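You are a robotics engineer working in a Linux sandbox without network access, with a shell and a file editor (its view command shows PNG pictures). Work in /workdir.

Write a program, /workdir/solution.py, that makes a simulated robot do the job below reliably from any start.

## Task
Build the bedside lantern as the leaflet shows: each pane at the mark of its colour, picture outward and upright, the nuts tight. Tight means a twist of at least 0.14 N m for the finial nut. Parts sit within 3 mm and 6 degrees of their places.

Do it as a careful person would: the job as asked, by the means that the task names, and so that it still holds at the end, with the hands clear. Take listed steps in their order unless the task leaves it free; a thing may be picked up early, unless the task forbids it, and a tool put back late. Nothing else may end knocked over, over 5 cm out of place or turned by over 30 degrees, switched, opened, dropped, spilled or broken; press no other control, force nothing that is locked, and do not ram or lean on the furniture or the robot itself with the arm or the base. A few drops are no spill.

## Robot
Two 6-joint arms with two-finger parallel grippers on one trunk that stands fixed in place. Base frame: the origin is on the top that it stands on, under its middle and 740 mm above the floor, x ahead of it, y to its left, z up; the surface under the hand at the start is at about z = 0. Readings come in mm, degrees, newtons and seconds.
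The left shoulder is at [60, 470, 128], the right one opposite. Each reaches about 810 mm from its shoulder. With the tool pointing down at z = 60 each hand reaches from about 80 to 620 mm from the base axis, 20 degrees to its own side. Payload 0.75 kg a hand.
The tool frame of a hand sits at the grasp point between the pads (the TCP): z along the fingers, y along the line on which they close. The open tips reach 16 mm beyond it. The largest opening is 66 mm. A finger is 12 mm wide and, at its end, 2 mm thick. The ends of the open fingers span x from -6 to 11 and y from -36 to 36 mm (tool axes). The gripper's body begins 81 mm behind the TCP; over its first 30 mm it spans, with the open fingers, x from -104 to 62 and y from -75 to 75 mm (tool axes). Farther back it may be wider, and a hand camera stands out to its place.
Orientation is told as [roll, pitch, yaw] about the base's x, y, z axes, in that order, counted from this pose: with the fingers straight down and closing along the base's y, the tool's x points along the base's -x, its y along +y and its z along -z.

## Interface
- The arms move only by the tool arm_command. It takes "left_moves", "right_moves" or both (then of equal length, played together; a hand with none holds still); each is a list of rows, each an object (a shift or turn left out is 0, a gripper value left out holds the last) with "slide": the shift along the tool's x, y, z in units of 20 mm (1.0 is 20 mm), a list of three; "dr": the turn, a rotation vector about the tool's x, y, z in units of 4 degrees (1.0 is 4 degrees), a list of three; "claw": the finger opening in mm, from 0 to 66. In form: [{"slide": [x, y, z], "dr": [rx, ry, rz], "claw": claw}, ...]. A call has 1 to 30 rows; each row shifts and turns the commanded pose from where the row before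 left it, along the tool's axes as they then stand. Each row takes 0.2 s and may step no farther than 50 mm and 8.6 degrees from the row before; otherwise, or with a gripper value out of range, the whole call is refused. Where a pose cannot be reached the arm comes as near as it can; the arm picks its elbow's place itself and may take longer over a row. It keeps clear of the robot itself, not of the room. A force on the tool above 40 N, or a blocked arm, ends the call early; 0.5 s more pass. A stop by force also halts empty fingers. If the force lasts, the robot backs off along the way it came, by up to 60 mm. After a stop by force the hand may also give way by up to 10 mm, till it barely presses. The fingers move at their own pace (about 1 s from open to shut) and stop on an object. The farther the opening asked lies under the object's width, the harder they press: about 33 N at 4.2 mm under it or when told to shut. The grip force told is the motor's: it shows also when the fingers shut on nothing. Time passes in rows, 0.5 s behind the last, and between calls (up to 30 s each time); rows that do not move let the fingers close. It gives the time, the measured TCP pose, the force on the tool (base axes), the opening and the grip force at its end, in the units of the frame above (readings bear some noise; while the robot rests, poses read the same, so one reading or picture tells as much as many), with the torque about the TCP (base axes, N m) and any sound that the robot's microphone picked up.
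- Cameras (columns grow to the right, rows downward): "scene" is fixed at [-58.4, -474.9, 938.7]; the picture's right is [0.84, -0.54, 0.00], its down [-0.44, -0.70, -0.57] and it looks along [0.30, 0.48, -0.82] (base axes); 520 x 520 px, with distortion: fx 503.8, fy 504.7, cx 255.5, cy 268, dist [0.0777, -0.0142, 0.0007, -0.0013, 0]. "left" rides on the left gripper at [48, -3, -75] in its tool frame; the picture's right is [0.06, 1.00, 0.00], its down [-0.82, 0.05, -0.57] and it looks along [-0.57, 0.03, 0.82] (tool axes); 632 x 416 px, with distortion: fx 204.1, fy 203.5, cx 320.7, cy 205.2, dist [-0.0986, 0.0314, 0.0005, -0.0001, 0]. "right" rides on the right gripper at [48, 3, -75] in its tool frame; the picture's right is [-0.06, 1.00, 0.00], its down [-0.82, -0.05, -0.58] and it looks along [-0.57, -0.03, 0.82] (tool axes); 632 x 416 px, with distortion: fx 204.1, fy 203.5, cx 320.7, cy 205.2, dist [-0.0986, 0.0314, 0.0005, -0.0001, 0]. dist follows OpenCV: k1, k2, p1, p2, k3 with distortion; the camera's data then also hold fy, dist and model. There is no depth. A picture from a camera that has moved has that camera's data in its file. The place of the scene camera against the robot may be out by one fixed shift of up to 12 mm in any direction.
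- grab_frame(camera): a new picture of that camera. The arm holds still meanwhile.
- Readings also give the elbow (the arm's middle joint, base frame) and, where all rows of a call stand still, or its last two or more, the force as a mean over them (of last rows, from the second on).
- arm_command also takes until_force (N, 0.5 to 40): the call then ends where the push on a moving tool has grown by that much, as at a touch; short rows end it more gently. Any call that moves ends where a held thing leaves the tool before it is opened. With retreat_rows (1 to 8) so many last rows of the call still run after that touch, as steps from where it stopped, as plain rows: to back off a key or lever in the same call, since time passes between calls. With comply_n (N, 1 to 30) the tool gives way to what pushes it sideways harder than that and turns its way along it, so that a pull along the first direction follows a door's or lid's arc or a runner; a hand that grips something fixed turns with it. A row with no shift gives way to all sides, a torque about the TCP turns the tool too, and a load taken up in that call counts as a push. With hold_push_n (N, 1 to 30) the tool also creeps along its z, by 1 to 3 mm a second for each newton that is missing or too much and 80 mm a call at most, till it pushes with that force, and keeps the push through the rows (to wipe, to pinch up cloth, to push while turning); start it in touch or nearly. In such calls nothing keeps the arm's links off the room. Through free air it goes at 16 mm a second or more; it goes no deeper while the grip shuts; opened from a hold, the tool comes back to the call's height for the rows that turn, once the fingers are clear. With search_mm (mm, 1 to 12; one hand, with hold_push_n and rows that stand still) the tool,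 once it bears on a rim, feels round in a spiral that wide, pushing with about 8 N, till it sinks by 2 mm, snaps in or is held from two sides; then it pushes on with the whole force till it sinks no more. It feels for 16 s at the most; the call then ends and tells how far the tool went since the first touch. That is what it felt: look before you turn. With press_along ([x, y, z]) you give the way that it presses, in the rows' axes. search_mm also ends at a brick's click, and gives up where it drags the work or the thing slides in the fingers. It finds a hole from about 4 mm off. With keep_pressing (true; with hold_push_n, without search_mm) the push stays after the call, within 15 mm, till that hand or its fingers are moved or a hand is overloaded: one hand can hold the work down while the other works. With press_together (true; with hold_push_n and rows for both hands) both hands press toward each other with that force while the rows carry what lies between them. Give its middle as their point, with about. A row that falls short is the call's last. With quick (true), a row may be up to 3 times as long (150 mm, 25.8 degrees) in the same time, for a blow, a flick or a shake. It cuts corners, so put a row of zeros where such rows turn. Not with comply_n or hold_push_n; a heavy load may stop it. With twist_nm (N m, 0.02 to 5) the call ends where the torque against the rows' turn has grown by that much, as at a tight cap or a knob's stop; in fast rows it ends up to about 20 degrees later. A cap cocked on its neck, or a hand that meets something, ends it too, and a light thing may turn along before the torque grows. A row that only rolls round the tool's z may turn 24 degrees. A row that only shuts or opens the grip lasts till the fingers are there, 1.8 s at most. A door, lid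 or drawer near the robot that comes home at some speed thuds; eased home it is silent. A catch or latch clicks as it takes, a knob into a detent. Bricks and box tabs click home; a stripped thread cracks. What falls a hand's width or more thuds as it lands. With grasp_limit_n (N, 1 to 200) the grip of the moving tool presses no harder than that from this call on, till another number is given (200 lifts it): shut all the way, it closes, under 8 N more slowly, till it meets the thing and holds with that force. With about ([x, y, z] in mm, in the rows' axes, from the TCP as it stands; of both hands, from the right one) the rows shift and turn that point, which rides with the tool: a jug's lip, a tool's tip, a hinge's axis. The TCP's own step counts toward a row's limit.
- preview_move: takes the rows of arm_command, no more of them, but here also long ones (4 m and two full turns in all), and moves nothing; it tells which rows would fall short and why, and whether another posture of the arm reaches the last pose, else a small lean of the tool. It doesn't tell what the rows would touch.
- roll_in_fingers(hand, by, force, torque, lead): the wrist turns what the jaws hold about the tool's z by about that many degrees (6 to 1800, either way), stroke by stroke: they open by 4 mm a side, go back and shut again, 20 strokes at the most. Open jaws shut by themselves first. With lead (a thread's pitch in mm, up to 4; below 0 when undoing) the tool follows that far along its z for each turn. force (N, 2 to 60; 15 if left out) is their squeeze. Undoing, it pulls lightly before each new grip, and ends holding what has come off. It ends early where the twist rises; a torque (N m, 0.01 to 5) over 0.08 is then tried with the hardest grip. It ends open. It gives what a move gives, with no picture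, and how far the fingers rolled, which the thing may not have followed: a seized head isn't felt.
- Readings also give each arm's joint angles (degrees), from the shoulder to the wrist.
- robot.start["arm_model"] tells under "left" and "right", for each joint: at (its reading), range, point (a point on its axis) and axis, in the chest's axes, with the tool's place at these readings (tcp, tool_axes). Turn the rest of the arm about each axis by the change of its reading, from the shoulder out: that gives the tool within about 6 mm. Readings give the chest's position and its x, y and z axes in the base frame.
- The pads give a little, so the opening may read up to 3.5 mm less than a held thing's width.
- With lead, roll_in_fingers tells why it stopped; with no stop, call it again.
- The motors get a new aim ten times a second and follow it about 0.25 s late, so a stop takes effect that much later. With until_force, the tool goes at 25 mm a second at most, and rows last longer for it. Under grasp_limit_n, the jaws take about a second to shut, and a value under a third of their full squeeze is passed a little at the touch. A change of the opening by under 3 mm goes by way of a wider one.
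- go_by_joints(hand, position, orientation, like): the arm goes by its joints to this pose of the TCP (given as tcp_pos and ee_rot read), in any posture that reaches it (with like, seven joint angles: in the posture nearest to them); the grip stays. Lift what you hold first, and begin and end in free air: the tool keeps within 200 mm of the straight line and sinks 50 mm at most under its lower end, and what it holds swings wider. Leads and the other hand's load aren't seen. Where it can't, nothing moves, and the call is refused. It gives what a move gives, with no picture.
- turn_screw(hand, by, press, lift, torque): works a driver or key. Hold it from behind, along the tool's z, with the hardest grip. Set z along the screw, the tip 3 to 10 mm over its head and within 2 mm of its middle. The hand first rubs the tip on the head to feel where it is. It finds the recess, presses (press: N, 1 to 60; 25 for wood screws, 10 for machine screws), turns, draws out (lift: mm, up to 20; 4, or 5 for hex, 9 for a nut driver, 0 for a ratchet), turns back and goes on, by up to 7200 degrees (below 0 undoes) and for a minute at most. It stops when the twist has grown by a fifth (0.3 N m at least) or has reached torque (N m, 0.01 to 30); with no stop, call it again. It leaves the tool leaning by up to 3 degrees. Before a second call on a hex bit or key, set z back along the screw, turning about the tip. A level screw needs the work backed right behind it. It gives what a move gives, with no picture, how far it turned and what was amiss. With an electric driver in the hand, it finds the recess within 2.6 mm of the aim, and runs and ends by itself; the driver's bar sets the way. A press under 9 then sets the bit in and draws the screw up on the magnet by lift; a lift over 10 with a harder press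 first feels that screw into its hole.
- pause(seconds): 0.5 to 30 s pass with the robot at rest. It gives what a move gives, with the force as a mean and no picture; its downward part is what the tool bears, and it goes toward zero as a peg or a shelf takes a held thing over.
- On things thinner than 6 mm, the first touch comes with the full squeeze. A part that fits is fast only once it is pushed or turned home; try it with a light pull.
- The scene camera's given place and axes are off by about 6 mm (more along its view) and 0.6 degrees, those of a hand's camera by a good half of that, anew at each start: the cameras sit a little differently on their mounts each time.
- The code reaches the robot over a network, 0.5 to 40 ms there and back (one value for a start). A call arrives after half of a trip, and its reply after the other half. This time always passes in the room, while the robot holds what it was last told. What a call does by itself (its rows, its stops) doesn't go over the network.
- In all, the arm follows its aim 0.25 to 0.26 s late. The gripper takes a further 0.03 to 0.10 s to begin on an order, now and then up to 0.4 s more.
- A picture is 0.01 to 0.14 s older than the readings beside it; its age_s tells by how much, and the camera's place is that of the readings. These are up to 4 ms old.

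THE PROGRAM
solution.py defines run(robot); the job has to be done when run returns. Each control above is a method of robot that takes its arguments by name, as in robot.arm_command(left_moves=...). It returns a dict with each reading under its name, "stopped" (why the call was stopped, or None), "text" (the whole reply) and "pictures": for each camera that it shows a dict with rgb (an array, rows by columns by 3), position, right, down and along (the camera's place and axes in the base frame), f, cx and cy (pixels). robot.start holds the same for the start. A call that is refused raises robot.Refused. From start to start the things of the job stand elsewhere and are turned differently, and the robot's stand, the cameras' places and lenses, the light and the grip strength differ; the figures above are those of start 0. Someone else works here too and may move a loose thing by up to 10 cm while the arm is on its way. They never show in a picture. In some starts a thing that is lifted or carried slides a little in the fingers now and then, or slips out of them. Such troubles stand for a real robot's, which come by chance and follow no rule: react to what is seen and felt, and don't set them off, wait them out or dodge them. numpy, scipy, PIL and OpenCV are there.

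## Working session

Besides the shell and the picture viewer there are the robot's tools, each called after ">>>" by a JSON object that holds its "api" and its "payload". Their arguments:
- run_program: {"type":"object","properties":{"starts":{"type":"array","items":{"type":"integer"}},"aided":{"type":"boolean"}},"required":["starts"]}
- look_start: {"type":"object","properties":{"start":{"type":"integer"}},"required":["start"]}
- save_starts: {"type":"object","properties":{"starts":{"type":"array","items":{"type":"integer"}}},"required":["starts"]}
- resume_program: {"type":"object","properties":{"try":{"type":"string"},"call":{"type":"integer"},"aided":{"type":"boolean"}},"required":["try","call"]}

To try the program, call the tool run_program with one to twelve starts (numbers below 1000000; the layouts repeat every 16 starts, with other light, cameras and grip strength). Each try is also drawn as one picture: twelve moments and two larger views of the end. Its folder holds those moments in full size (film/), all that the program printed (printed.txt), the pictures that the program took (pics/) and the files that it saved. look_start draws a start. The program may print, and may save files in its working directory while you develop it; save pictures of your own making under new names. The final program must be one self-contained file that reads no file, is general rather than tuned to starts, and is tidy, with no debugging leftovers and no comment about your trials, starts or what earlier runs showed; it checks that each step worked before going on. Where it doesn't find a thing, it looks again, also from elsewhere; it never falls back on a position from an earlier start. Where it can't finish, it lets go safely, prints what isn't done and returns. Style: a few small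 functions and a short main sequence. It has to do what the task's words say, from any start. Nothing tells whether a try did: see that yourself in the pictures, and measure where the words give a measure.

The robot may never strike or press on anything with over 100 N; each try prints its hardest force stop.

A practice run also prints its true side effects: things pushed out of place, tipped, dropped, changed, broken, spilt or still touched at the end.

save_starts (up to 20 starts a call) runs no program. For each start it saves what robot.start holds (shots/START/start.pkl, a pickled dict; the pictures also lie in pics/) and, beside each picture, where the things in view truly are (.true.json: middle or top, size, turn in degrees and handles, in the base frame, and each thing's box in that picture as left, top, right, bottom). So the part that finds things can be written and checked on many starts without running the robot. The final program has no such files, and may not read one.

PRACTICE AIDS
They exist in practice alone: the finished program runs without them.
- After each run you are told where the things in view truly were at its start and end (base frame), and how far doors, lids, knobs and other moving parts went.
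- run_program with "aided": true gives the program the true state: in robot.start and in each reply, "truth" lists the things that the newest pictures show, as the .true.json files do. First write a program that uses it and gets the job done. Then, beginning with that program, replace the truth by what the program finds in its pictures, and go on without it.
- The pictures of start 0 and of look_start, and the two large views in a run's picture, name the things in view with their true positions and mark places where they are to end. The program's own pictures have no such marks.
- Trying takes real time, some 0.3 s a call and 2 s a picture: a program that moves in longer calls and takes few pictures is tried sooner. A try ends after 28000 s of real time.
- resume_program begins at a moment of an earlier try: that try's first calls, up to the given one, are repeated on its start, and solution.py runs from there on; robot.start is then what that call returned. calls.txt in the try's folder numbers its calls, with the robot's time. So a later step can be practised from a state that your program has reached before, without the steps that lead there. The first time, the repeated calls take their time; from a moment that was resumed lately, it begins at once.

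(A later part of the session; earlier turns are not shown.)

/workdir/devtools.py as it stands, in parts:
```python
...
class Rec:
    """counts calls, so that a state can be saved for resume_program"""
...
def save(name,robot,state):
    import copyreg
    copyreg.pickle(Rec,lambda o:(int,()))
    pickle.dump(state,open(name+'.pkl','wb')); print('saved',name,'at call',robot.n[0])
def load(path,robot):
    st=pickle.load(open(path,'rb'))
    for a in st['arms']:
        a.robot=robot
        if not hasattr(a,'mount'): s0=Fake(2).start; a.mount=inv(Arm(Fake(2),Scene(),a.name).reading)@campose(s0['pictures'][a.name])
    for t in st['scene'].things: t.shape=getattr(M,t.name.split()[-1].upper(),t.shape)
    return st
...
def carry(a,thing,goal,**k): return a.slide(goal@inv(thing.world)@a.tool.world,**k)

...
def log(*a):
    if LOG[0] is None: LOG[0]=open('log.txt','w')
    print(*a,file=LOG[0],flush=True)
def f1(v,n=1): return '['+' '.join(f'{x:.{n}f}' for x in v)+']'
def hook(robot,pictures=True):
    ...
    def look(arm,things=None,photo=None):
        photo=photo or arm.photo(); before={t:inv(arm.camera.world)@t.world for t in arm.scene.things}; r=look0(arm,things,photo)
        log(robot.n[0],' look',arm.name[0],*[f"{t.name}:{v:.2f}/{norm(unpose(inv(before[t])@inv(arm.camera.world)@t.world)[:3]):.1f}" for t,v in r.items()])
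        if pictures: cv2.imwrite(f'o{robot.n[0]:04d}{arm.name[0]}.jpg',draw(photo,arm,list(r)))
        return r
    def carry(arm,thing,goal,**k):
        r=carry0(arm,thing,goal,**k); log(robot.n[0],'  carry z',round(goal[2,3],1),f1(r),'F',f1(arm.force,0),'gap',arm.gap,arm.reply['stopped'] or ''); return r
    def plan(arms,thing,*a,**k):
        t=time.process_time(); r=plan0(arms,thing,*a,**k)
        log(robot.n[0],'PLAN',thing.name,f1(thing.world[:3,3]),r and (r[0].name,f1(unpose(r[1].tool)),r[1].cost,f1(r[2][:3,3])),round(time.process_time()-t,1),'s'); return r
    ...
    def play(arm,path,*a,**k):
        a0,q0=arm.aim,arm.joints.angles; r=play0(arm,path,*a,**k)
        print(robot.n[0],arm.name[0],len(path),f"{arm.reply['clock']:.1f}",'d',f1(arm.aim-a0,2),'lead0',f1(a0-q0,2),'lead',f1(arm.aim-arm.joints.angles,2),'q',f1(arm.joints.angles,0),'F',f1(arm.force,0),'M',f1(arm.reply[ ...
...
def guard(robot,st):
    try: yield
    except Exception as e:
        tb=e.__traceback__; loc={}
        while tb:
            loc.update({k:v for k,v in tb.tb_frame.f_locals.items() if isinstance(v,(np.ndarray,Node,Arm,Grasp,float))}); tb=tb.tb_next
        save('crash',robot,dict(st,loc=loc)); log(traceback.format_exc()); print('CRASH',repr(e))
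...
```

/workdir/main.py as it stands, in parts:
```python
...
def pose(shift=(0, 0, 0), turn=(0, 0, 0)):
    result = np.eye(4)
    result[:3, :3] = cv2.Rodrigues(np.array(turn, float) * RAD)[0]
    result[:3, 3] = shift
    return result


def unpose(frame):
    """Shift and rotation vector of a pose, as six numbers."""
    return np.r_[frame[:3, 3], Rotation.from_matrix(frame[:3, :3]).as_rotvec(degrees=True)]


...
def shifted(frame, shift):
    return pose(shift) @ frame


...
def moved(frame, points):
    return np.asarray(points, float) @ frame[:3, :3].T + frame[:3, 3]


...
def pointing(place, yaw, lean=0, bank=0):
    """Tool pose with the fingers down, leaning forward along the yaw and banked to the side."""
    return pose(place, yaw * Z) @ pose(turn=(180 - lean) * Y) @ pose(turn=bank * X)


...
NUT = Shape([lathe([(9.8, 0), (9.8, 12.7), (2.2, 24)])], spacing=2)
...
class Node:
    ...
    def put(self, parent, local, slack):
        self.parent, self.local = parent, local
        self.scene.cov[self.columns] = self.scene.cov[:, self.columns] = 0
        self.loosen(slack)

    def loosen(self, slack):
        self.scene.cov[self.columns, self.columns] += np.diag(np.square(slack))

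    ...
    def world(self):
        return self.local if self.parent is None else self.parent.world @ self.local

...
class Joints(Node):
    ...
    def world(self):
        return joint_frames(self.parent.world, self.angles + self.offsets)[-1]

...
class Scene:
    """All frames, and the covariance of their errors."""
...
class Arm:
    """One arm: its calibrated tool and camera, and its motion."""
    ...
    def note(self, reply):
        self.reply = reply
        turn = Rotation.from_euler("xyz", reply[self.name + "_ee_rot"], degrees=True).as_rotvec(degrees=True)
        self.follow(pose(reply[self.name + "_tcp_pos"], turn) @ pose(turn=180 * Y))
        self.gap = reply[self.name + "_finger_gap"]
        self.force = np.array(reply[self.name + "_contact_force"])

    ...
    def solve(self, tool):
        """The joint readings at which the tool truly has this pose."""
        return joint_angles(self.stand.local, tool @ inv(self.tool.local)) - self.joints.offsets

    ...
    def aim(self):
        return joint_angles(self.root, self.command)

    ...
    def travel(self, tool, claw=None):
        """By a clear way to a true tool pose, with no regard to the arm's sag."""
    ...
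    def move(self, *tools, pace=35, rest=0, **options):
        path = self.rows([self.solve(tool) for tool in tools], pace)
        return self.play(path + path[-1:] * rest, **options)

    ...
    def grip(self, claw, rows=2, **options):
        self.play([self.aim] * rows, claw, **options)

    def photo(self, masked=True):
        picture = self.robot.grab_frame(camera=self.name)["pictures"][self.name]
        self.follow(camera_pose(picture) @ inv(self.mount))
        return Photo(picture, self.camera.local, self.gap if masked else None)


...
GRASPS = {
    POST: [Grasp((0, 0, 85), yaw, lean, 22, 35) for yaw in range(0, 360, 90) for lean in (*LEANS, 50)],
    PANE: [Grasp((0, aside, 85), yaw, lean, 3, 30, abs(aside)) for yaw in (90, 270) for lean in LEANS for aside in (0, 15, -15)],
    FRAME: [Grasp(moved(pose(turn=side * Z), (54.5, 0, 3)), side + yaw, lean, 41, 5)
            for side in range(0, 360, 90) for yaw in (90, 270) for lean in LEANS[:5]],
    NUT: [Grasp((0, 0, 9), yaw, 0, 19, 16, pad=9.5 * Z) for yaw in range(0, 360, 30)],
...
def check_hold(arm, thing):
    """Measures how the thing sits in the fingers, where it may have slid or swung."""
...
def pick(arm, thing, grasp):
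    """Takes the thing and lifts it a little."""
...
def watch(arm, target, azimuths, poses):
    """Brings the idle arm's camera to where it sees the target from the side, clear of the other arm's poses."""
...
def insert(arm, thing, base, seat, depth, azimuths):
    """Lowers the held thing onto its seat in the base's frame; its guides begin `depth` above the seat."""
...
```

```bash
cd /workdir/runs/029_start2 && grep "  nut" log.txt | cut -c1-160 | head -24; sed -n '18,50p' joints.txt | sed 's/lead0 \[[^]]*\]//; s/d \[[^]]*\]//' | cut -c1-150
```

```text
  nut [-0.0 3.1 30.5 -4.1 2.2 -0.7] tool [0.8 4.3 47.0] base [263.3 14.3 9.2 -0.2 0.2 -90.3]
  nut [0.7 -2.1 17.2 -0.1 0.0 0.1] tool [0.9 -2.1 33.8] base [263.4 14.2 9.2 -0.2 0.2 -90.4]
  nut [0.2 0.2 0.8 0.6 -0.3 0.1] tool [0.3 0.0 17.4] base [263.5 14.2 9.2 -0.2 0.2 -90.4]
  nut [-0.8 0.5 -1.9 -0.3 0.2 0.3] tool [-0.5 0.5 14.6] base [263.6 14.2 9.2 -0.2 0.2 -90.4]
  nut [-0.5 1.6 -2.5 0.3 -0.1 60.4] tool [-0.4 1.7 14.0] base [263.6 14.0 9.2 -0.2 0.2 -90.4]
  nut [-0.4 1.8 -3.1 0.1 -0.2 60.1] tool [-0.4 1.8 13.9] base [263.6 14.0 9.2 -0.2 0.2 -90.4]
  nut [-0.5 1.9 -3.5 -0.2 -0.2 60.1] tool [-0.9 2.8 14.0] base [263.8 14.1 9.2 -0.2 0.2 -90.4]
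  nut [1.0 1.4 -3.9 0.3 -0.8 121.3] tool [1.7 -0.0 16.7] base [263.6 14.0 9.2 -0.2 0.2 -90.4]
  nut [-0.3 1.4 -4.6 1.3 0.4 120.8] tool [-1.4 -0.2 17.1] base [263.6 14.0 9.2 -0.1 0.2 -90.5]
  nut [-0.3 1.4 -4.9 1.4 0.5 120.8] tool [-0.5 2.6 16.0] base [263.6 14.1 9.2 -0.1 0.2 -90.5]
  nut [3.1 -3.3 -5.0 -1.7 -0.8 -178.0] tool [3.4 -4.9 17.6] base [263.6 14.0 9.2 -0.1 0.2 -90.5]
  nut [-2.2 -3.3 -4.0 -1.9 -0.5 -179.0] tool [-2.1 -5.0 18.0] base [263.6 14.0 9.2 -0.1 0.2 -90.5]
  nut [-2.2 -3.3 -4.0 -1.9 -0.5 -179.0] tool [-2.6 -0.4 17.0] base [263.5 14.2 9.2 -0.1 0.2 -90.5]
  nut [-6.4 -7.4 -4.0 -1.5 -0.2 -101.5] tool [-8.6 -7.7 17.1] base [263.5 14.1 9.2 -0.1 0.2 -90.5]
  nut [-13.3 -9.8 -1.9 -2.1 -0.7 -102.7] tool [-15.9 -9.8 19.4] base [263.5 14.1 9.2 -0.1 0.2 -90.5]
  nut [-13.3 -9.8 -2.4 -2.0 -0.6 -102.7] tool [-6.9 -1.7 18.5] base [263.5 14.0 9.2 -0.1 0.2 -90.5]
  nut [1.1 -15.6 -2.6 -0.8 -0.4 -42.0] tool [-2.0 -6.0 17.7] base [263.5 14.0 9.2 -0.1 0.2 -90.5]
  nut [-6.0 -17.3 0.1 -1.5 -0.3 -43.1] tool [-9.0 -7.2 19.9] base [263.5 14.0 9.2 -0.1 0.2 -90.5]
  nut [-6.1 -17.3 0.1 -1.6 -0.3 -43.1] tool [0.0 -0.5 19.0] base [263.5 14.0 9.2 -0.1 0.2 -90.5]
  nut [12.5 -18.5 -2.3 -0.1 -0.3 17.3] tool [0.9 -4.9 16.8] base [263.5 14.0 9.2 -0.1 0.2 -90.5]
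  nut [12.4 -18.6 -2.0 -0.1 -0.4 17.1] tool [0.8 -5.0 17.0] base [263.5 14.0 9.2 -0.1 0.2 -90.5]
  nut [12.5 -18.4 -1.7 -0.4 -0.2 17.1] tool [-0.1 -0.3 16.3] base [263.5 14.0 9.2 -0.1 0.2 -90.5]
  nut [22.9 -2.4 -3.0 1.1 -0.2 77.0] tool [1.1 -4.2 15.8] base [263.5 14.0 9.2 -0.1 0.2 -90.5]
  nut [23.0 -2.7 -2.5 1.0 -0.4 77.0] tool [1.1 -4.2 15.9] base [263.5 14.0 9.2 -0.1 0.2 -90.5]
481 r 3 488.9   lead [0.41 -0.68 -0.14 -0.36 -0.02 0.34] q [70 29 64 4 86 -100] F [3 5 2] M [0.15 0.05 0.01] gap 18.2 29.2
482 r 3 490.0   lead [0.38 -0.68 -0.15 -0.34 -0.15 0.64] q [70 29 64 4 86 -50] F [1 3 -1] M [0.15 0.02 0.04] gap 18.2 28.8
483 r 3 491.1   lead [0.32 -0.61 -0.26 -0.33 -0.12 0.44] q [70 29 64 4 86 -0] F [1 1 -3] M [0.12 0.08 0.02] gap 18.2 28.9
484 r 3 492.2   lead [0.26 -0.67 -0.19 -0.34 -0.20 0.47] q [70 29 64 4 86 50] F [1 4 -2] M [0.03 0.05 0.02] gap 18.2 28.9
485 r 3 493.3   lead [0.28 -0.71 -0.16 -0.38 -0.24 0.37] q [70 29 64 4 86 100] F [1 4 1] M [-0.25 0.21 0.04] gap 18.2 29.7
486 r 3 494.4   lead [0.31 -0.71 -0.17 -0.36 -0.23 0.39] q [70 29 64 4 86 150] F [1 1 -2] M [-0.14 0.27 0.07] gap 18.2 29.1
489 r 3 495.9   lead [0.31 -0.70 -0.17 -0.36 -0.22 0.09] q [70 29 64 4 86 150] F [3 4 2] M [-0.11 0.11 0.03] gap 32.2 0.1
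492 r 15 499.6   lead [0.27 -0.63 -0.21 -0.22 -0.14 -0.50] q [70 29 64 4 86 -149] F [2 4 2] M [-0.09 0.04 0.01] gap 32.2 0.0
495 r 1 500.4   lead [0.32 -0.05 -0.69 -0.24 0.11 -0.16] q [70 29 64 4 86 -150] F [-1 -6 -4] M [0.18 0.01 -0.03] gap 32.2 0.0
496 r 3 501.8   lead [0.46 -0.02 -0.52 -0.15 -0.14 -0.24] q [70 29 63 4 87 -149] F [-3 -9 -0] M [0.17 -0.09 -0.01] gap 19.0 29.0
497 r 3 502.9   lead [0.48 -0.11 -0.44 -0.23 -0.49 0.56] q [70 29 63 4 87 -100] F [-3 -11 0] M [0.17 -0.04 0.02] gap 19.0 28.9
498 r 3 504.0   lead [0.17 -0.11 -0.46 -0.32 -0.54 0.49] q [70 29 63 4 87 -50] F [-2 -6 0] M [-0.02 0.05 0.02] gap 19.0 28.8
499 r 3 505.2   lead [0.03 -0.12 -0.46 -0.63 -0.61 0.50] q [70 29 63 5 87 -0] F [-1 -3 2] M [-0.15 0.21 0.05] gap 19.0 28.4
500 r 3 506.3   lead [-0.18 -0.11 -0.49 -0.62 -0.41 0.28] q [71 29 63 5 87 50] F [-3 -4 -1] M [-0.07 0.22 0.03] gap 19.0 28.7
501 r 3 507.4   lead [-0.23 -0.17 -0.45 -0.54 -0.23 0.32] q [71 29 63 5 87 100] F [-5 -6 1] M [0.13 0.13 0.04] gap 19.0 29.4
502 r 3 508.6   lead [-0.10 -0.17 -0.40 -0.42 -0.22 0.25] q [71 29 63 4 87 150] F [-1 0 -0] M [-0.21 0.15 0.00] gap 19.0 28.6
505 r 3 510.0   lead [0.29 -0.21 -0.36 -0.50 -0.25 0.14] q [70 29 63 5 87 150] F [-2 -7 -2] M [0.19 -0.09 0.01] gap 31.9 0.0
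508 r 15 513.7   lead [0.30 -0.19 -0.33 -0.51 -0.15 -0.49] q [70 29 63 5 87 -149] F [0 0 1] M [-0.15 0.11 -0.01] gap 31.9 0.1
511 r 1 514.6   lead [0.34 0.24 -0.72 -0.44 0.11 -0.36] q [70 29 63 5 87 -149] F [-2 -8 -2] M [0.11 0.03 -0.03] gap 31.9 0.1
512 r 3 515.9   lead [0.36 0.15 -0.54 -0.22 -0.02 -0.16] q [70 29 62 4 87 -149] F [-2 -8 0] M [0.23 -0.01 -0.08] gap 17.9 28.8
513 r 3 517.0   lead [0.31 0.02 -0.39 -0.22 -0.64 0.35] q [70 30 62 4 87 -100] F [-5 -12 0] M [0.15 -0.08 -0.01] gap 17.6 29.2
514 r 3 518.1   lead [-0.38 0.08 -0.52 -0.68 -0.63 0.63] q [71 30 62 5 87 -50] F [-4 -5 1] M [-0.22 0.06 0.04] gap 17.6 29.4
515 r 3 519.2   lead [-0.88 -0.02 -0.36 -0.83 -0.81 0.46] q [71 30 62 5 87 -0] F [-5 -6 -0] M [-0.05 0.16 0.05] gap 17.6 28.9
516 r 3 520.4   lead [-0.81 -0.03 -0.35 -0.90 -0.73 0.10] q [71 30 62 5 87 50] F [-4 -4 1] M [-0.12 0.18 0.06] gap 17.6 28.9
517 r 3 521.5   lead [-0.76 -0.06 -0.35 -0.78 -0.12 0.47] q [71 30 62 5 87 100] F [-3 1 0] M [-0.19 0.17 0.06] gap 17.6 28.9
518 r 3 522.6   lead [-0.37 -0.04 -0.39 -0.62 -0.01 0.28] q [71 30 62 5 87 150] F [-1 -1 -0] M [-0.07 0.21 0.05] gap 17.6 28.5
521 r 3 524.1   lead [0.16 -0.14 -0.20 -0.28 -0.23 -0.13] q [70 30 62 4 87 151] F [-2 -7 -2] M [0.19 -0.05 -0.02] gap 32.8 0.2
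524 r 15 527.7   lead [0.31 -0.15 -0.22 -0.55 -0.19 -0.21] q [70 30 62 5 87 -149] F [0 2 2] M [-0.17 0.05 0.02] gap 32.8 0.0
527 r 1 528.6   lead [0.61 -0.17 -0.21 -0.50 -0.10 0.19] q [70 30 62 5 87 -149] F [1 3 3] M [-0.24 0.05 0.03] gap 32.8 0.0
528 r 3 529.9   lead [0.52 -0.14 -0.25 -0.13 -0.04 -0.19] q [70 30 62 4 87 -149] F [0 -0 -0] M [-0.07 0.05 0.01] gap 16.8 29.2
529 r 3 531.2   lead [0.00 0.00 0.00 0.00 0.00 0.00] q [70 30 62 4 87 -117] F [2 2 2] M [-0.19 0.09 0.03] gap 0.0 22.6 stopped in row 3 (right hand): 
530 r 3 532.3   lead [0.11 0.09 -0.19 0.14 -0.19 0.49] q [69 30 62 4 87 -67] F [3 1 2] M [-0.21 0.00 0.02] gap 0.0 22.7
531 r 3 533.4   lead [-0.15 0.01 -0.03 0.12 -0.13 0.49] q [70 30 62 4 87 -17] F [0 -1 -1] M [0.06 -0.01 -0.05] gap 0.0 22.3
```

```bash
cd /workdir && cat > solution.py <<'E'
import sys; sys.path.insert(0,'/workdir')
from devtools import *
def roll(arm,by,step=22.5,sink=0,**k):
    q=arm.aim; n=math.ceil(abs(by)/step); d=np.eye(6)[5]*by+arm.solve(shifted(arm.tool.world,-sink*Z))-arm.joints.angles
    return arm.play([q+d*(i+1)/n for i in range(n)],**k)
def run(robot):
  robot=Rec(robot); robot.n[0]=450; st=load('/workdir/runs/025_start2/frame.pkl',robot); L,R=st['arms']; W=st['W']; sc=st['scene']; base=W['base'][0]; hook(robot)
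  with guard(robot,st):
    base.loosen((2,2,.1,.1,.1,1))
    nut=min(W['nut'],key=lambda t:norm(t.world[:2,3]-(297,-249)))
    seat=min((pose(turn=90*k*Z)@pose((55,55,154)) for k in range(4)),key=lambda s:norm((base.world@s)[:2,3]-(207,-41)))
    arm,grasp,goal=M.plan([R],nut,[base.world@seat@pose(turn=30*j*Z) for j in range(12)],GRASPS[NUT],35)
    M.pick(arm,nut,grasp)
    seat=min((seat@pose(turn=10*j*Z) for j in range(36)),key=lambda s:abs(R.solve(base.world@s@inv(nut.local))[5]+135))
    above=lambda h: base.world@shifted(seat,h*Z)
    arm.travel(above(35)@inv(nut.local)); M.check_hold(arm,nut)
    M.watch(L,above(5)[:3,3],(-45,-60,-90,-120),[above(h)@inv(nut.local) for h in (0,35)])
    def obs():
        base.loosen((1,1,0,0,0,.5))
        for v in (R,L): M.look(v,[base,W['frame'][0],nut])
        log('  nut',f1(unpose(inv(base.world@seat)@nut.world)),'tool',f1(moved(inv(base.world@seat),R.tool.world[:3,3])),'base',f1(unpose(base.world)))
    obs()
    for h in (22,14,8,4,2):
        M.carry(arm,nut,above(h))
        if h in (14,4): obs()
    for h in (-1,-3,-4):
        M.carry(arm,nut,above(h))
    obs()
    done=0
    for stroke in range(12):
        for i in range(6 if stroke>3 else 1):
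            roll(R,45 if stroke>3 else 270)
            if abs(R.aim[5]-R.joints.angles[5])>1.2 or 'sound' in R.reply['text']: done+=1
            if done>1: break
        R.grip(30,3); nut.put(base,shifted(seat,max(-8,-3-.7*stroke)*Z),(.3,.3,1,.5,.5,1)); obs()
        if done: break
        roll(R,-270,sink=np.clip(moved(inv(base.world@seat),R.tool.world[:3,3])[2]-10,0,1.5))
        R.grip(0,3)
    save('on',robot,dict(st,nut=nut,seat=seat))
E
```

```text
(no output)
```

>>> {"api": "resume_program", "payload": {"try": "025_start2", "call": 450, "aided": true}}

```text
start 2: the program ran to its end; ended at 541 s after 74 calls; force stops 0; side effects: lantern nut2 is still touched; picture: runs/030_start2/film.png
truly, at the start (base frame, mm): lantern base middle [261.0, 15.0, 86.0], turned -180.0 degrees; battery candle middle [130.0, -212.0, 19.0], turned -87.0 degrees; corner post middle [225.0, 190.0, 69.0], turned -90.0 degrees; corner post middle [225.0, 256.0, 69.0], turned -90.0 degrees; corner post middle [225.0, 322.0, 69.0], turned -90.0 degrees; corner post middle [225.0, 388.0, 69.0], turned -90.0 degrees; lantern pane middle [443.0, 355.0, 67.0], turned -90.0 degrees; lantern pane middle [325.0, 220.0, 67.0], turned -90.0 degrees; lantern pane middle [323.0, 355.0, 67.0], turned -90.0 degrees; lantern pane middle [443.0, 220.0, 67.0], turned -90.0 degrees; top frame middle [410.0, -155.0, 25.0], turned -90.0 degrees; lantern roof middle [399.0, -357.0, 28.0], turned -93.0 degrees; finial nut middle [229.0, -255.0, 21.0], turned -77.0 degrees; finial nut middle [297.0, -249.0, 21.0], turned -168.0 degrees; finial nut middle [411.0, -285.0, 21.0], turned 90.0 degrees; finial nut middle [469.0, -285.0, 21.0], turned 90.0 degrees
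truly, at the end (base frame, mm): lantern base middle [253.0, 12.0, 86.0], turned -179.0 degrees; battery candle middle [130.0, -212.0, 19.0], turned -87.0 degrees; corner post middle [197.0, 66.0, 87.0], turned -88.0 degrees; corner post middle [309.0, -41.0, 87.0], turned 179.0 degrees; corner post middle [200.0, -44.0, 87.0], turned -89.0 degrees; corner post middle [306.0, 69.0, 87.0], turned -87.0 degrees; lantern pane middle [442.0, 355.0, 66.0], turned -90.0 degrees; lantern pane middle [199.0, 11.0, 89.0], turned -89.0 degrees; lantern pane middle [255.0, -43.0, 89.0], turned 1.0 degrees; lantern pane middle [473.0, 59.0, 11.0], turned 89.0 degrees; top frame middle [253.0, 12.0, 151.0], turned -179.0 degrees; lantern roof middle [399.0, -358.0, 28.0], turned -92.0 degrees; finial nut middle [229.0, -255.0, 21.0], turned -77.0 degrees; finial nut middle [199.0, -44.0, 168.0], turned -129.0 degrees; finial nut middle [411.0, -285.0, 21.0], turned 90.0 degrees; finial nut middle [469.0, -285.0, 21.0], turned 90.0 degrees
saved on at call 524
```

```bash
cd /workdir/runs/030_start2 && grep "  nut" log.txt | cut -c1-160 | head -24; sed -n '17,60p' joints.txt | sed 's/lead0 \[[^]]*\]//; s/d \[[^]]*\]//' | cut -c1-170
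```

```text
  nut [-1.2 -0.8 29.0 3.2 -0.2 -0.3] tool [-1.2 -1.5 46.0] base [263.9 14.0 9.2 -0.1 0.2 -90.4]
  nut [-0.7 -0.3 14.1 -0.1 0.6 0.4] tool [-0.4 0.0 31.2] base [264.1 13.9 9.2 -0.1 0.2 -90.4]
  nut [-0.6 0.7 3.1 0.3 -0.0 0.0] tool [-0.5 0.9 20.1] base [264.1 13.8 9.2 -0.1 0.2 -90.5]
  nut [0.3 -0.7 -2.2 -0.2 0.1 -0.1] tool [0.4 -0.3 14.9] base [263.3 13.2 9.2 -0.1 0.1 -90.2]
  nut [0.2 0.0 -4.2 0.1 0.1 0.0] tool [0.6 -0.1 14.4] base [262.8 12.8 9.2 -0.1 0.2 -90.0]
  nut [0.1 -0.0 -4.5 0.2 0.2 0.0] tool [1.0 0.1 12.7] base [262.2 12.2 9.2 -0.1 0.1 -89.6]
  nut [0.2 0.1 -5.3 0.0 -0.0 -0.0] tool [1.3 -0.5 12.2] base [261.4 11.9 9.2 -0.1 0.1 -89.8]
  nut [0.2 0.2 -5.9 0.0 0.3 0.0] tool [1.1 -0.8 11.6] base [260.1 11.9 9.2 -0.1 0.1 -89.7]
  nut [0.2 0.2 -6.6 -0.1 0.1 -0.0] tool [-2.8 -3.5 11.2] base [257.0 11.9 9.2 -0.1 0.1 -89.8]
  nut [0.1 0.1 -7.2 -0.2 0.1 0.0] tool [-0.4 -5.4 10.9] base [254.3 10.8 9.2 -0.1 0.1 -88.6]
478 r 1 487.3   lead [0.45 -0.68 0.04 -0.49 -0.26 0.51] q [70 28 65 5 84 -130] F [4 10 5] M [-0.31 0.12 0.00] gap 18.2 28.6
481 r 12 490.3   lead [0.30 -0.65 -0.08 -0.30 -0.29 0.86] q [70 28 65 5 84 140] F [2 7 0] M [-0.14 0.09 0.02] gap 18.2 29.1
482 r 3 491.7   lead [0.28 -0.65 -0.08 -0.21 -0.31 0.23] q [70 28 65 5 84 140] F [3 8 2] M [-0.19 0.11 0.07] gap 30.2 0.1
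485 r 12 494.7   lead [0.27 -0.53 -0.10 -0.26 -0.31 -0.16] q [70 28 65 5 84 -129] F [3 6 2] M [-0.18 0.09 0.03] gap 30.2 0.1
486 r 3 496.1   lead [0.29 -0.59 -0.17 -0.21 -0.28 0.16] q [70 28 66 5 84 -130] F [2 7 2] M [-0.35 0.09 0.03] gap 17.9 28.9
487 r 12 499.0   lead [0.30 -0.62 -0.20 -0.17 -0.47 0.66] q [70 28 66 5 84 140] F [1 4 -1] M [-0.26 0.02 0.02] gap 17.6 28.9
488 r 3 500.3   lead [0.31 -0.60 -0.21 -0.38 -0.50 0.39] q [70 28 66 5 84 140] F [1 4 1] M [-0.15 0.02 0.01] gap 29.7 0.0
491 r 12 503.4   lead [0.30 -0.52 0.01 -0.28 -0.58 -0.03] q [70 28 66 5 84 -129] F [1 2 0] M [-0.10 0.02 0.02] gap 29.7 0.0
492 r 3 504.7   lead [0.29 -0.51 -0.05 -0.21 -0.49 0.17] q [70 28 66 5 84 -130] F [2 2 0] M [-0.05 0.08 0.05] gap 18.2 29.7
493 r 12 507.6   lead [0.13 -0.52 -0.11 -0.10 -0.60 0.69] q [70 28 66 5 84 140] F [1 4 -0] M [-0.29 0.00 0.02] gap 17.6 29.3
494 r 3 508.9   lead [0.10 -0.48 -0.15 -0.29 -0.49 0.38] q [70 28 66 5 84 140] F [2 5 1] M [-0.24 0.02 0.03] gap 29.7 0.0
497 r 12 512.0   lead [0.14 -0.43 0.08 -0.34 -0.66 -0.07] q [70 28 66 5 84 -129] F [1 3 1] M [-0.23 0.04 0.00] gap 29.7 0.1
498 r 3 513.5   lead [0.17 -0.51 0.10 -0.21 -0.63 0.05] q [70 28 66 5 84 -130] F [2 4 -1] M [-0.37 0.09 0.00] gap 17.9 28.9
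499 r 12 516.6   lead [0.01 -0.45 -0.12 -0.39 -0.65 0.82] q [70 28 66 5 84 140] F [-1 -2 -0] M [0.00 -0.07 0.04] gap 17.6 29.1
500 r 3 518.0   lead [0.04 -0.43 -0.13 -0.37 -0.62 0.46] q [70 28 66 5 84 140] F [1 1 0] M [0.00 0.06 -0.03] gap 29.7 0.0
503 r 12 521.2   lead [0.23 -0.46 0.23 -0.29 -0.87 0.12] q [70 28 66 5 84 -130] F [0 3 1] M [-0.13 0.10 0.01] gap 29.7 0.0
504 r 3 522.8   lead [0.22 -0.41 0.07 -0.20 -0.57 0.22] q [70 28 66 5 84 -130] F [2 4 2] M [-0.33 0.11 -0.01] gap 17.9 29.3
505 r 2 523.7   lead [0.02 -0.44 0.12 -0.15 -0.79 0.83] q [70 28 66 5 84 -85] F [-1 -1 0] M [0.06 -0.23 0.03] gap 17.9 28.7
506 r 2 524.6   lead [-0.25 -0.42 0.06 -0.45 -0.78 0.78] q [70 28 66 5 84 -40] F [-3 -2 0] M [0.20 -0.18 0.00] gap 17.6 28.6
507 r 2 525.6   lead [-0.45 -0.33 -0.07 -0.55 -0.76 0.75] q [71 28 66 5 84 5] F [-2 0 -1] M [-0.02 -0.15 0.06] gap 17.6 28.9
508 r 2 526.5   lead [-0.65 -0.36 -0.02 -0.58 -0.60 0.67] q [71 28 66 5 84 50] F [-1 2 -0] M [-0.28 -0.03 0.05] gap 17.9 29.1
509 r 2 527.4   lead [-0.61 -0.39 0.03 -0.65 -0.69 0.84] q [71 28 66 5 84 95] F [-4 -3 -0] M [0.08 -0.07 0.02] gap 17.9 29.3
510 r 2 528.3   lead [-0.45 -0.44 0.10 -0.44 -0.79 0.58] q [71 28 66 5 84 140] F [-2 2 0] M [-0.09 0.03 -0.01] gap 17.6 29.2
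511 r 3 529.6   lead [0.25 -0.44 0.09 -0.44 -0.75 0.38] q [70 28 66 5 84 140] F [1 3 0] M [-0.16 0.08 0.02] gap 29.7 0.3
514 r 12 532.8   lead [0.27 -0.42 0.28 -0.35 -0.88 0.07] q [70 28 66 5 84 -130] F [0 3 2] M [-0.16 0.08 -0.02] gap 29.7 0.0
515 r 3 534.3   lead [0.19 -0.41 0.15 -0.17 -0.36 0.12] q [70 28 66 5 83 -130] F [2 4 1] M [-0.09 -0.09 -0.01] gap 17.1 29.1
516 r 2 535.3   lead [-0.13 -0.39 0.12 -0.45 -0.81 0.82] q [70 28 66 5 84 -85] F [-2 -4 -0] M [0.17 -0.22 -0.02] gap 17.1 29.3
517 r 2 536.2   lead [-0.97 -0.34 0.03 -0.66 -0.76 1.01] q [71 28 66 5 84 -41] F [-3 -1 3] M [0.19 -0.39 0.03] gap 17.1 29.3
518 r 2 537.2   lead [-1.44 -0.25 -0.01 -0.76 -0.82 1.20] q [72 28 66 5 84 4] F [-5 -0 1] M [-0.10 -0.46 0.03] gap 17.1 29.1
519 r 2 538.1   lead [-1.72 -0.31 0.11 -1.16 -0.76 1.03] q [72 28 66 6 84 49] F [-6 0 2] M [-0.24 -0.18 0.04] gap 17.4 29.5
520 r 2 539.0   lead [-1.39 -0.27 0.08 -0.83 -0.74 0.68] q [72 28 66 6 84 95] F [-3 0 1] M [0.05 -0.05 0.00] gap 17.4 29.1
521 r 2 539.9   lead [-0.67 -0.25 -0.01 -0.70 -0.43 0.92] q [71 28 66 5 83 140] F [-0 4 -0] M [-0.04 -0.20 0.00] gap 17.4 28.7
522 r 3 541.2   lead [-0.03 -0.30 0.03 -0.41 -0.66 0.12] q [70 28 66 5 83 140] F [-2 -2 -1] M [0.22 -0.03 0.00] gap 30.5 0.0
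```

```bash
cd /workdir
cat > solution.py <<'E'
import sys; sys.path.insert(0,'/workdir')
from devtools import *
def run(robot):
    sc=Scene(); L,R=[Arm(robot,sc,h) for h in('left','right')]; L.other,R.other=R,L
    rng=np.random.default_rng(1); D=[]
    L.move(L.home)
    for place in ((230,-30,200),(330,-120,150)):
        R.move(pointing(place,60),rest=3); q0=R.aim
        for i in range(110):
            d=rng.choice([-1,1],6)*rng.choice([.1,.2,.4,.8],6)
            if i%10<6 and i: d=abs(d)*np.sign(last)
            d=np.where(abs(R.aim+d-q0)>4,-d,d); last=d
            a0,p0=R.aim,R.joints.angles; R.play([R.aim+d]); p1=R.joints.angles; R.note(robot.pause(seconds=.5)); p2=R.joints.angles
            if i%2: R.note(robot.pause(seconds=1))
            D.append((a0,p0,R.aim,p1,p2,R.joints.angles))
    np.save('D.npy',np.array(D))
E
```

```text
(no output)
```

>>> {"api": "run_program", "payload": {"starts": [0,3], "aided": true}}

```text
start 0: the program ran to its end; ended at 567 s after 553 calls; force stops 0; side effects: none; picture: runs/031_start0/film.png
truly, at the start (base frame, mm): lantern base middle [273.0, 27.0, 86.0], turned -102.0 degrees; battery candle middle [123.0, -88.0, 29.0], turned -31.0 degrees; corner post middle [225.0, 190.0, 69.0], turned -90.0 degrees; corner post middle [225.0, 256.0, 69.0], turned -90.0 degrees; corner post middle [225.0, 322.0, 69.0], turned -90.0 degrees; corner post middle [225.0, 388.0, 69.0], turned -90.0 degrees; lantern pane middle [443.0, 355.0, 67.0], turned -90.0 degrees; lantern pane middle [325.0, 220.0, 67.0], turned -90.0 degrees; lantern pane middle [323.0, 355.0, 67.0], turned -90.0 degrees; lantern pane middle [443.0, 220.0, 67.0], turned -90.0 degrees; top frame middle [410.0, -155.0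, 25.0], turned -90.0 degrees; lantern roof middle [315.0, -412.0, 22.0], turned -30.0 degrees; finial nut middle [210.0, -181.0, 21.0], turned 118.0 degrees; finial nut middle [241.0, -264.0, 21.0], turned 110.0 degrees; finial nut middle [388.0, -286.0, 21.0], turned -164.0 degrees; finial nut middle [456.0, -323.0, 21.0], turned 27.0 degrees
truly, at the end (base frame, mm): lantern base middle [274.0, 23.0, 86.0], turned -99.0 degrees; battery candle middle [123.0, -88.0, 29.0], turned -31.0 degrees; corner post middle [225.0, 190.0, 69.0], turned -90.0 degrees; corner post middle [225.0, 256.0, 69.0], turned -90.0 degrees; corner post middle [225.0, 322.0, 69.0], turned -90.0 degrees; corner post middle [225.0, 388.0, 69.0], turned -90.0 degrees; lantern pane middle [442.0, 355.0, 67.0], turned -90.0 degrees; lantern pane middle [325.0, 220.0, 67.0], turned -90.0 degrees; lantern pane middle [323.0, 355.0, 67.0], turned -90.0 degrees; lantern pane middle [443.0, 220.0, 67.0], turned -90.0 degrees; top frame middle [410.0, -155.0, 25.0], turned -90.0 degrees; lantern roof middle [315.0, -412.0, 22.0], turned -30.0 degrees; finial nut middle [210.0, -181.0, 21.0], turned 118.0 degrees; finial nut middle [241.0, -264.0, 21.0], turned 110.0 degrees; finial nut middle [388.0, -286.0, 21.0], turned -164.0 degrees; finial nut middle [456.0, -323.0, 21.0], turned 27.0 degrees

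start 3: the program ran to its end; ended at 559 s after 553 calls; force stops 0; side effects: none; picture: runs/031_start3/film.png
truly, at the start (base frame, mm): lantern base middle [325.0, 0.0, 86.0], turned -90.0 degrees; battery candle middle [89.0, 22.0, 29.0], turned 42.0 degrees; corner post middle [225.0, 140.0, 69.0], turned -90.0 degrees; corner post middle [225.0, 206.0, 69.0], turned -90.0 degrees; corner post middle [225.0, 272.0, 69.0], turned -90.0 degrees; corner post middle [225.0, 338.0, 69.0], turned -90.0 degrees; lantern pane middle [443.0, 305.0, 67.0], turned -90.0 degrees; lantern pane middle [323.0, 170.0, 67.0], turned -90.0 degrees; lantern pane middle [323.0, 305.0, 67.0], turned -90.0 degrees; lantern pane middle [443.0, 170.0, 67.0], turned -90.0 degrees; top frame middle [410.0, -205.0, 25.0], turned -90.0 degrees; lantern roof middle [526.0, -431.0, 22.0], turned -60.0 degrees; finial nut middle [301.0, -251.0, 21.0], turned -34.0 degrees; finial nut middle [329.0, -373.0, 21.0], turned 90.0 degrees; finial nut middle [411.0, -335.0, 21.0], turned 90.0 degrees; finial nut middle [535.0, -275.0, 12.0], turned -44.0 degrees
truly, at the end (base frame, mm): lantern base middle [340.0, -44.0, 86.0], turned -56.0 degrees; battery candle middle [89.0, 22.0, 29.0], turned 42.0 degrees; corner post middle [225.0, 140.0, 69.0], turned -90.0 degrees; corner post middle [225.0, 206.0, 69.0], turned -90.0 degrees; corner post middle [225.0, 272.0, 69.0], turned -90.0 degrees; corner post middle [225.0, 338.0, 69.0], turned -90.0 degrees; lantern pane middle [442.0, 305.0, 66.0], turned -90.0 degrees; lantern pane middle [322.0, 170.0, 67.0], turned -90.0 degrees; lantern pane middle [322.0, 305.0, 66.0], turned -90.0 degrees; lantern pane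 middle [442.0, 170.0, 67.0], turned -90.0 degrees; top frame middle [417.0, -213.0, 25.0], turned -89.0 degrees; lantern roof middle [526.0, -431.0, 22.0], turned -60.0 degrees; finial nut middle [301.0, -251.0, 21.0], turned -34.0 degrees; finial nut middle [329.0, -373.0, 21.0], turned 90.0 degrees; finial nut middle [411.0, -335.0, 21.0], turned 90.0 degrees; finial nut middle [535.0, -275.0, 12.0], turned -44.0 degrees
```

```bash
cd /workdir && ls && wc -l src/*.py devtools.py solution.py
```

```text
__pycache__
build.sh
dev.py
devtools.py
kin.py
main.py
old
pics
runs
shots
solution.py
src
start0
tools
vis0.py
vis1.py
  106 src/a_geometry.py
  113 src/b_shapes.py
  194 src/c_vision.py
  148 src/d_arm.py
   40 src/e_look.py
  142 src/f_handle.py
  122 devtools.py
   16 solution.py
  881 total
```

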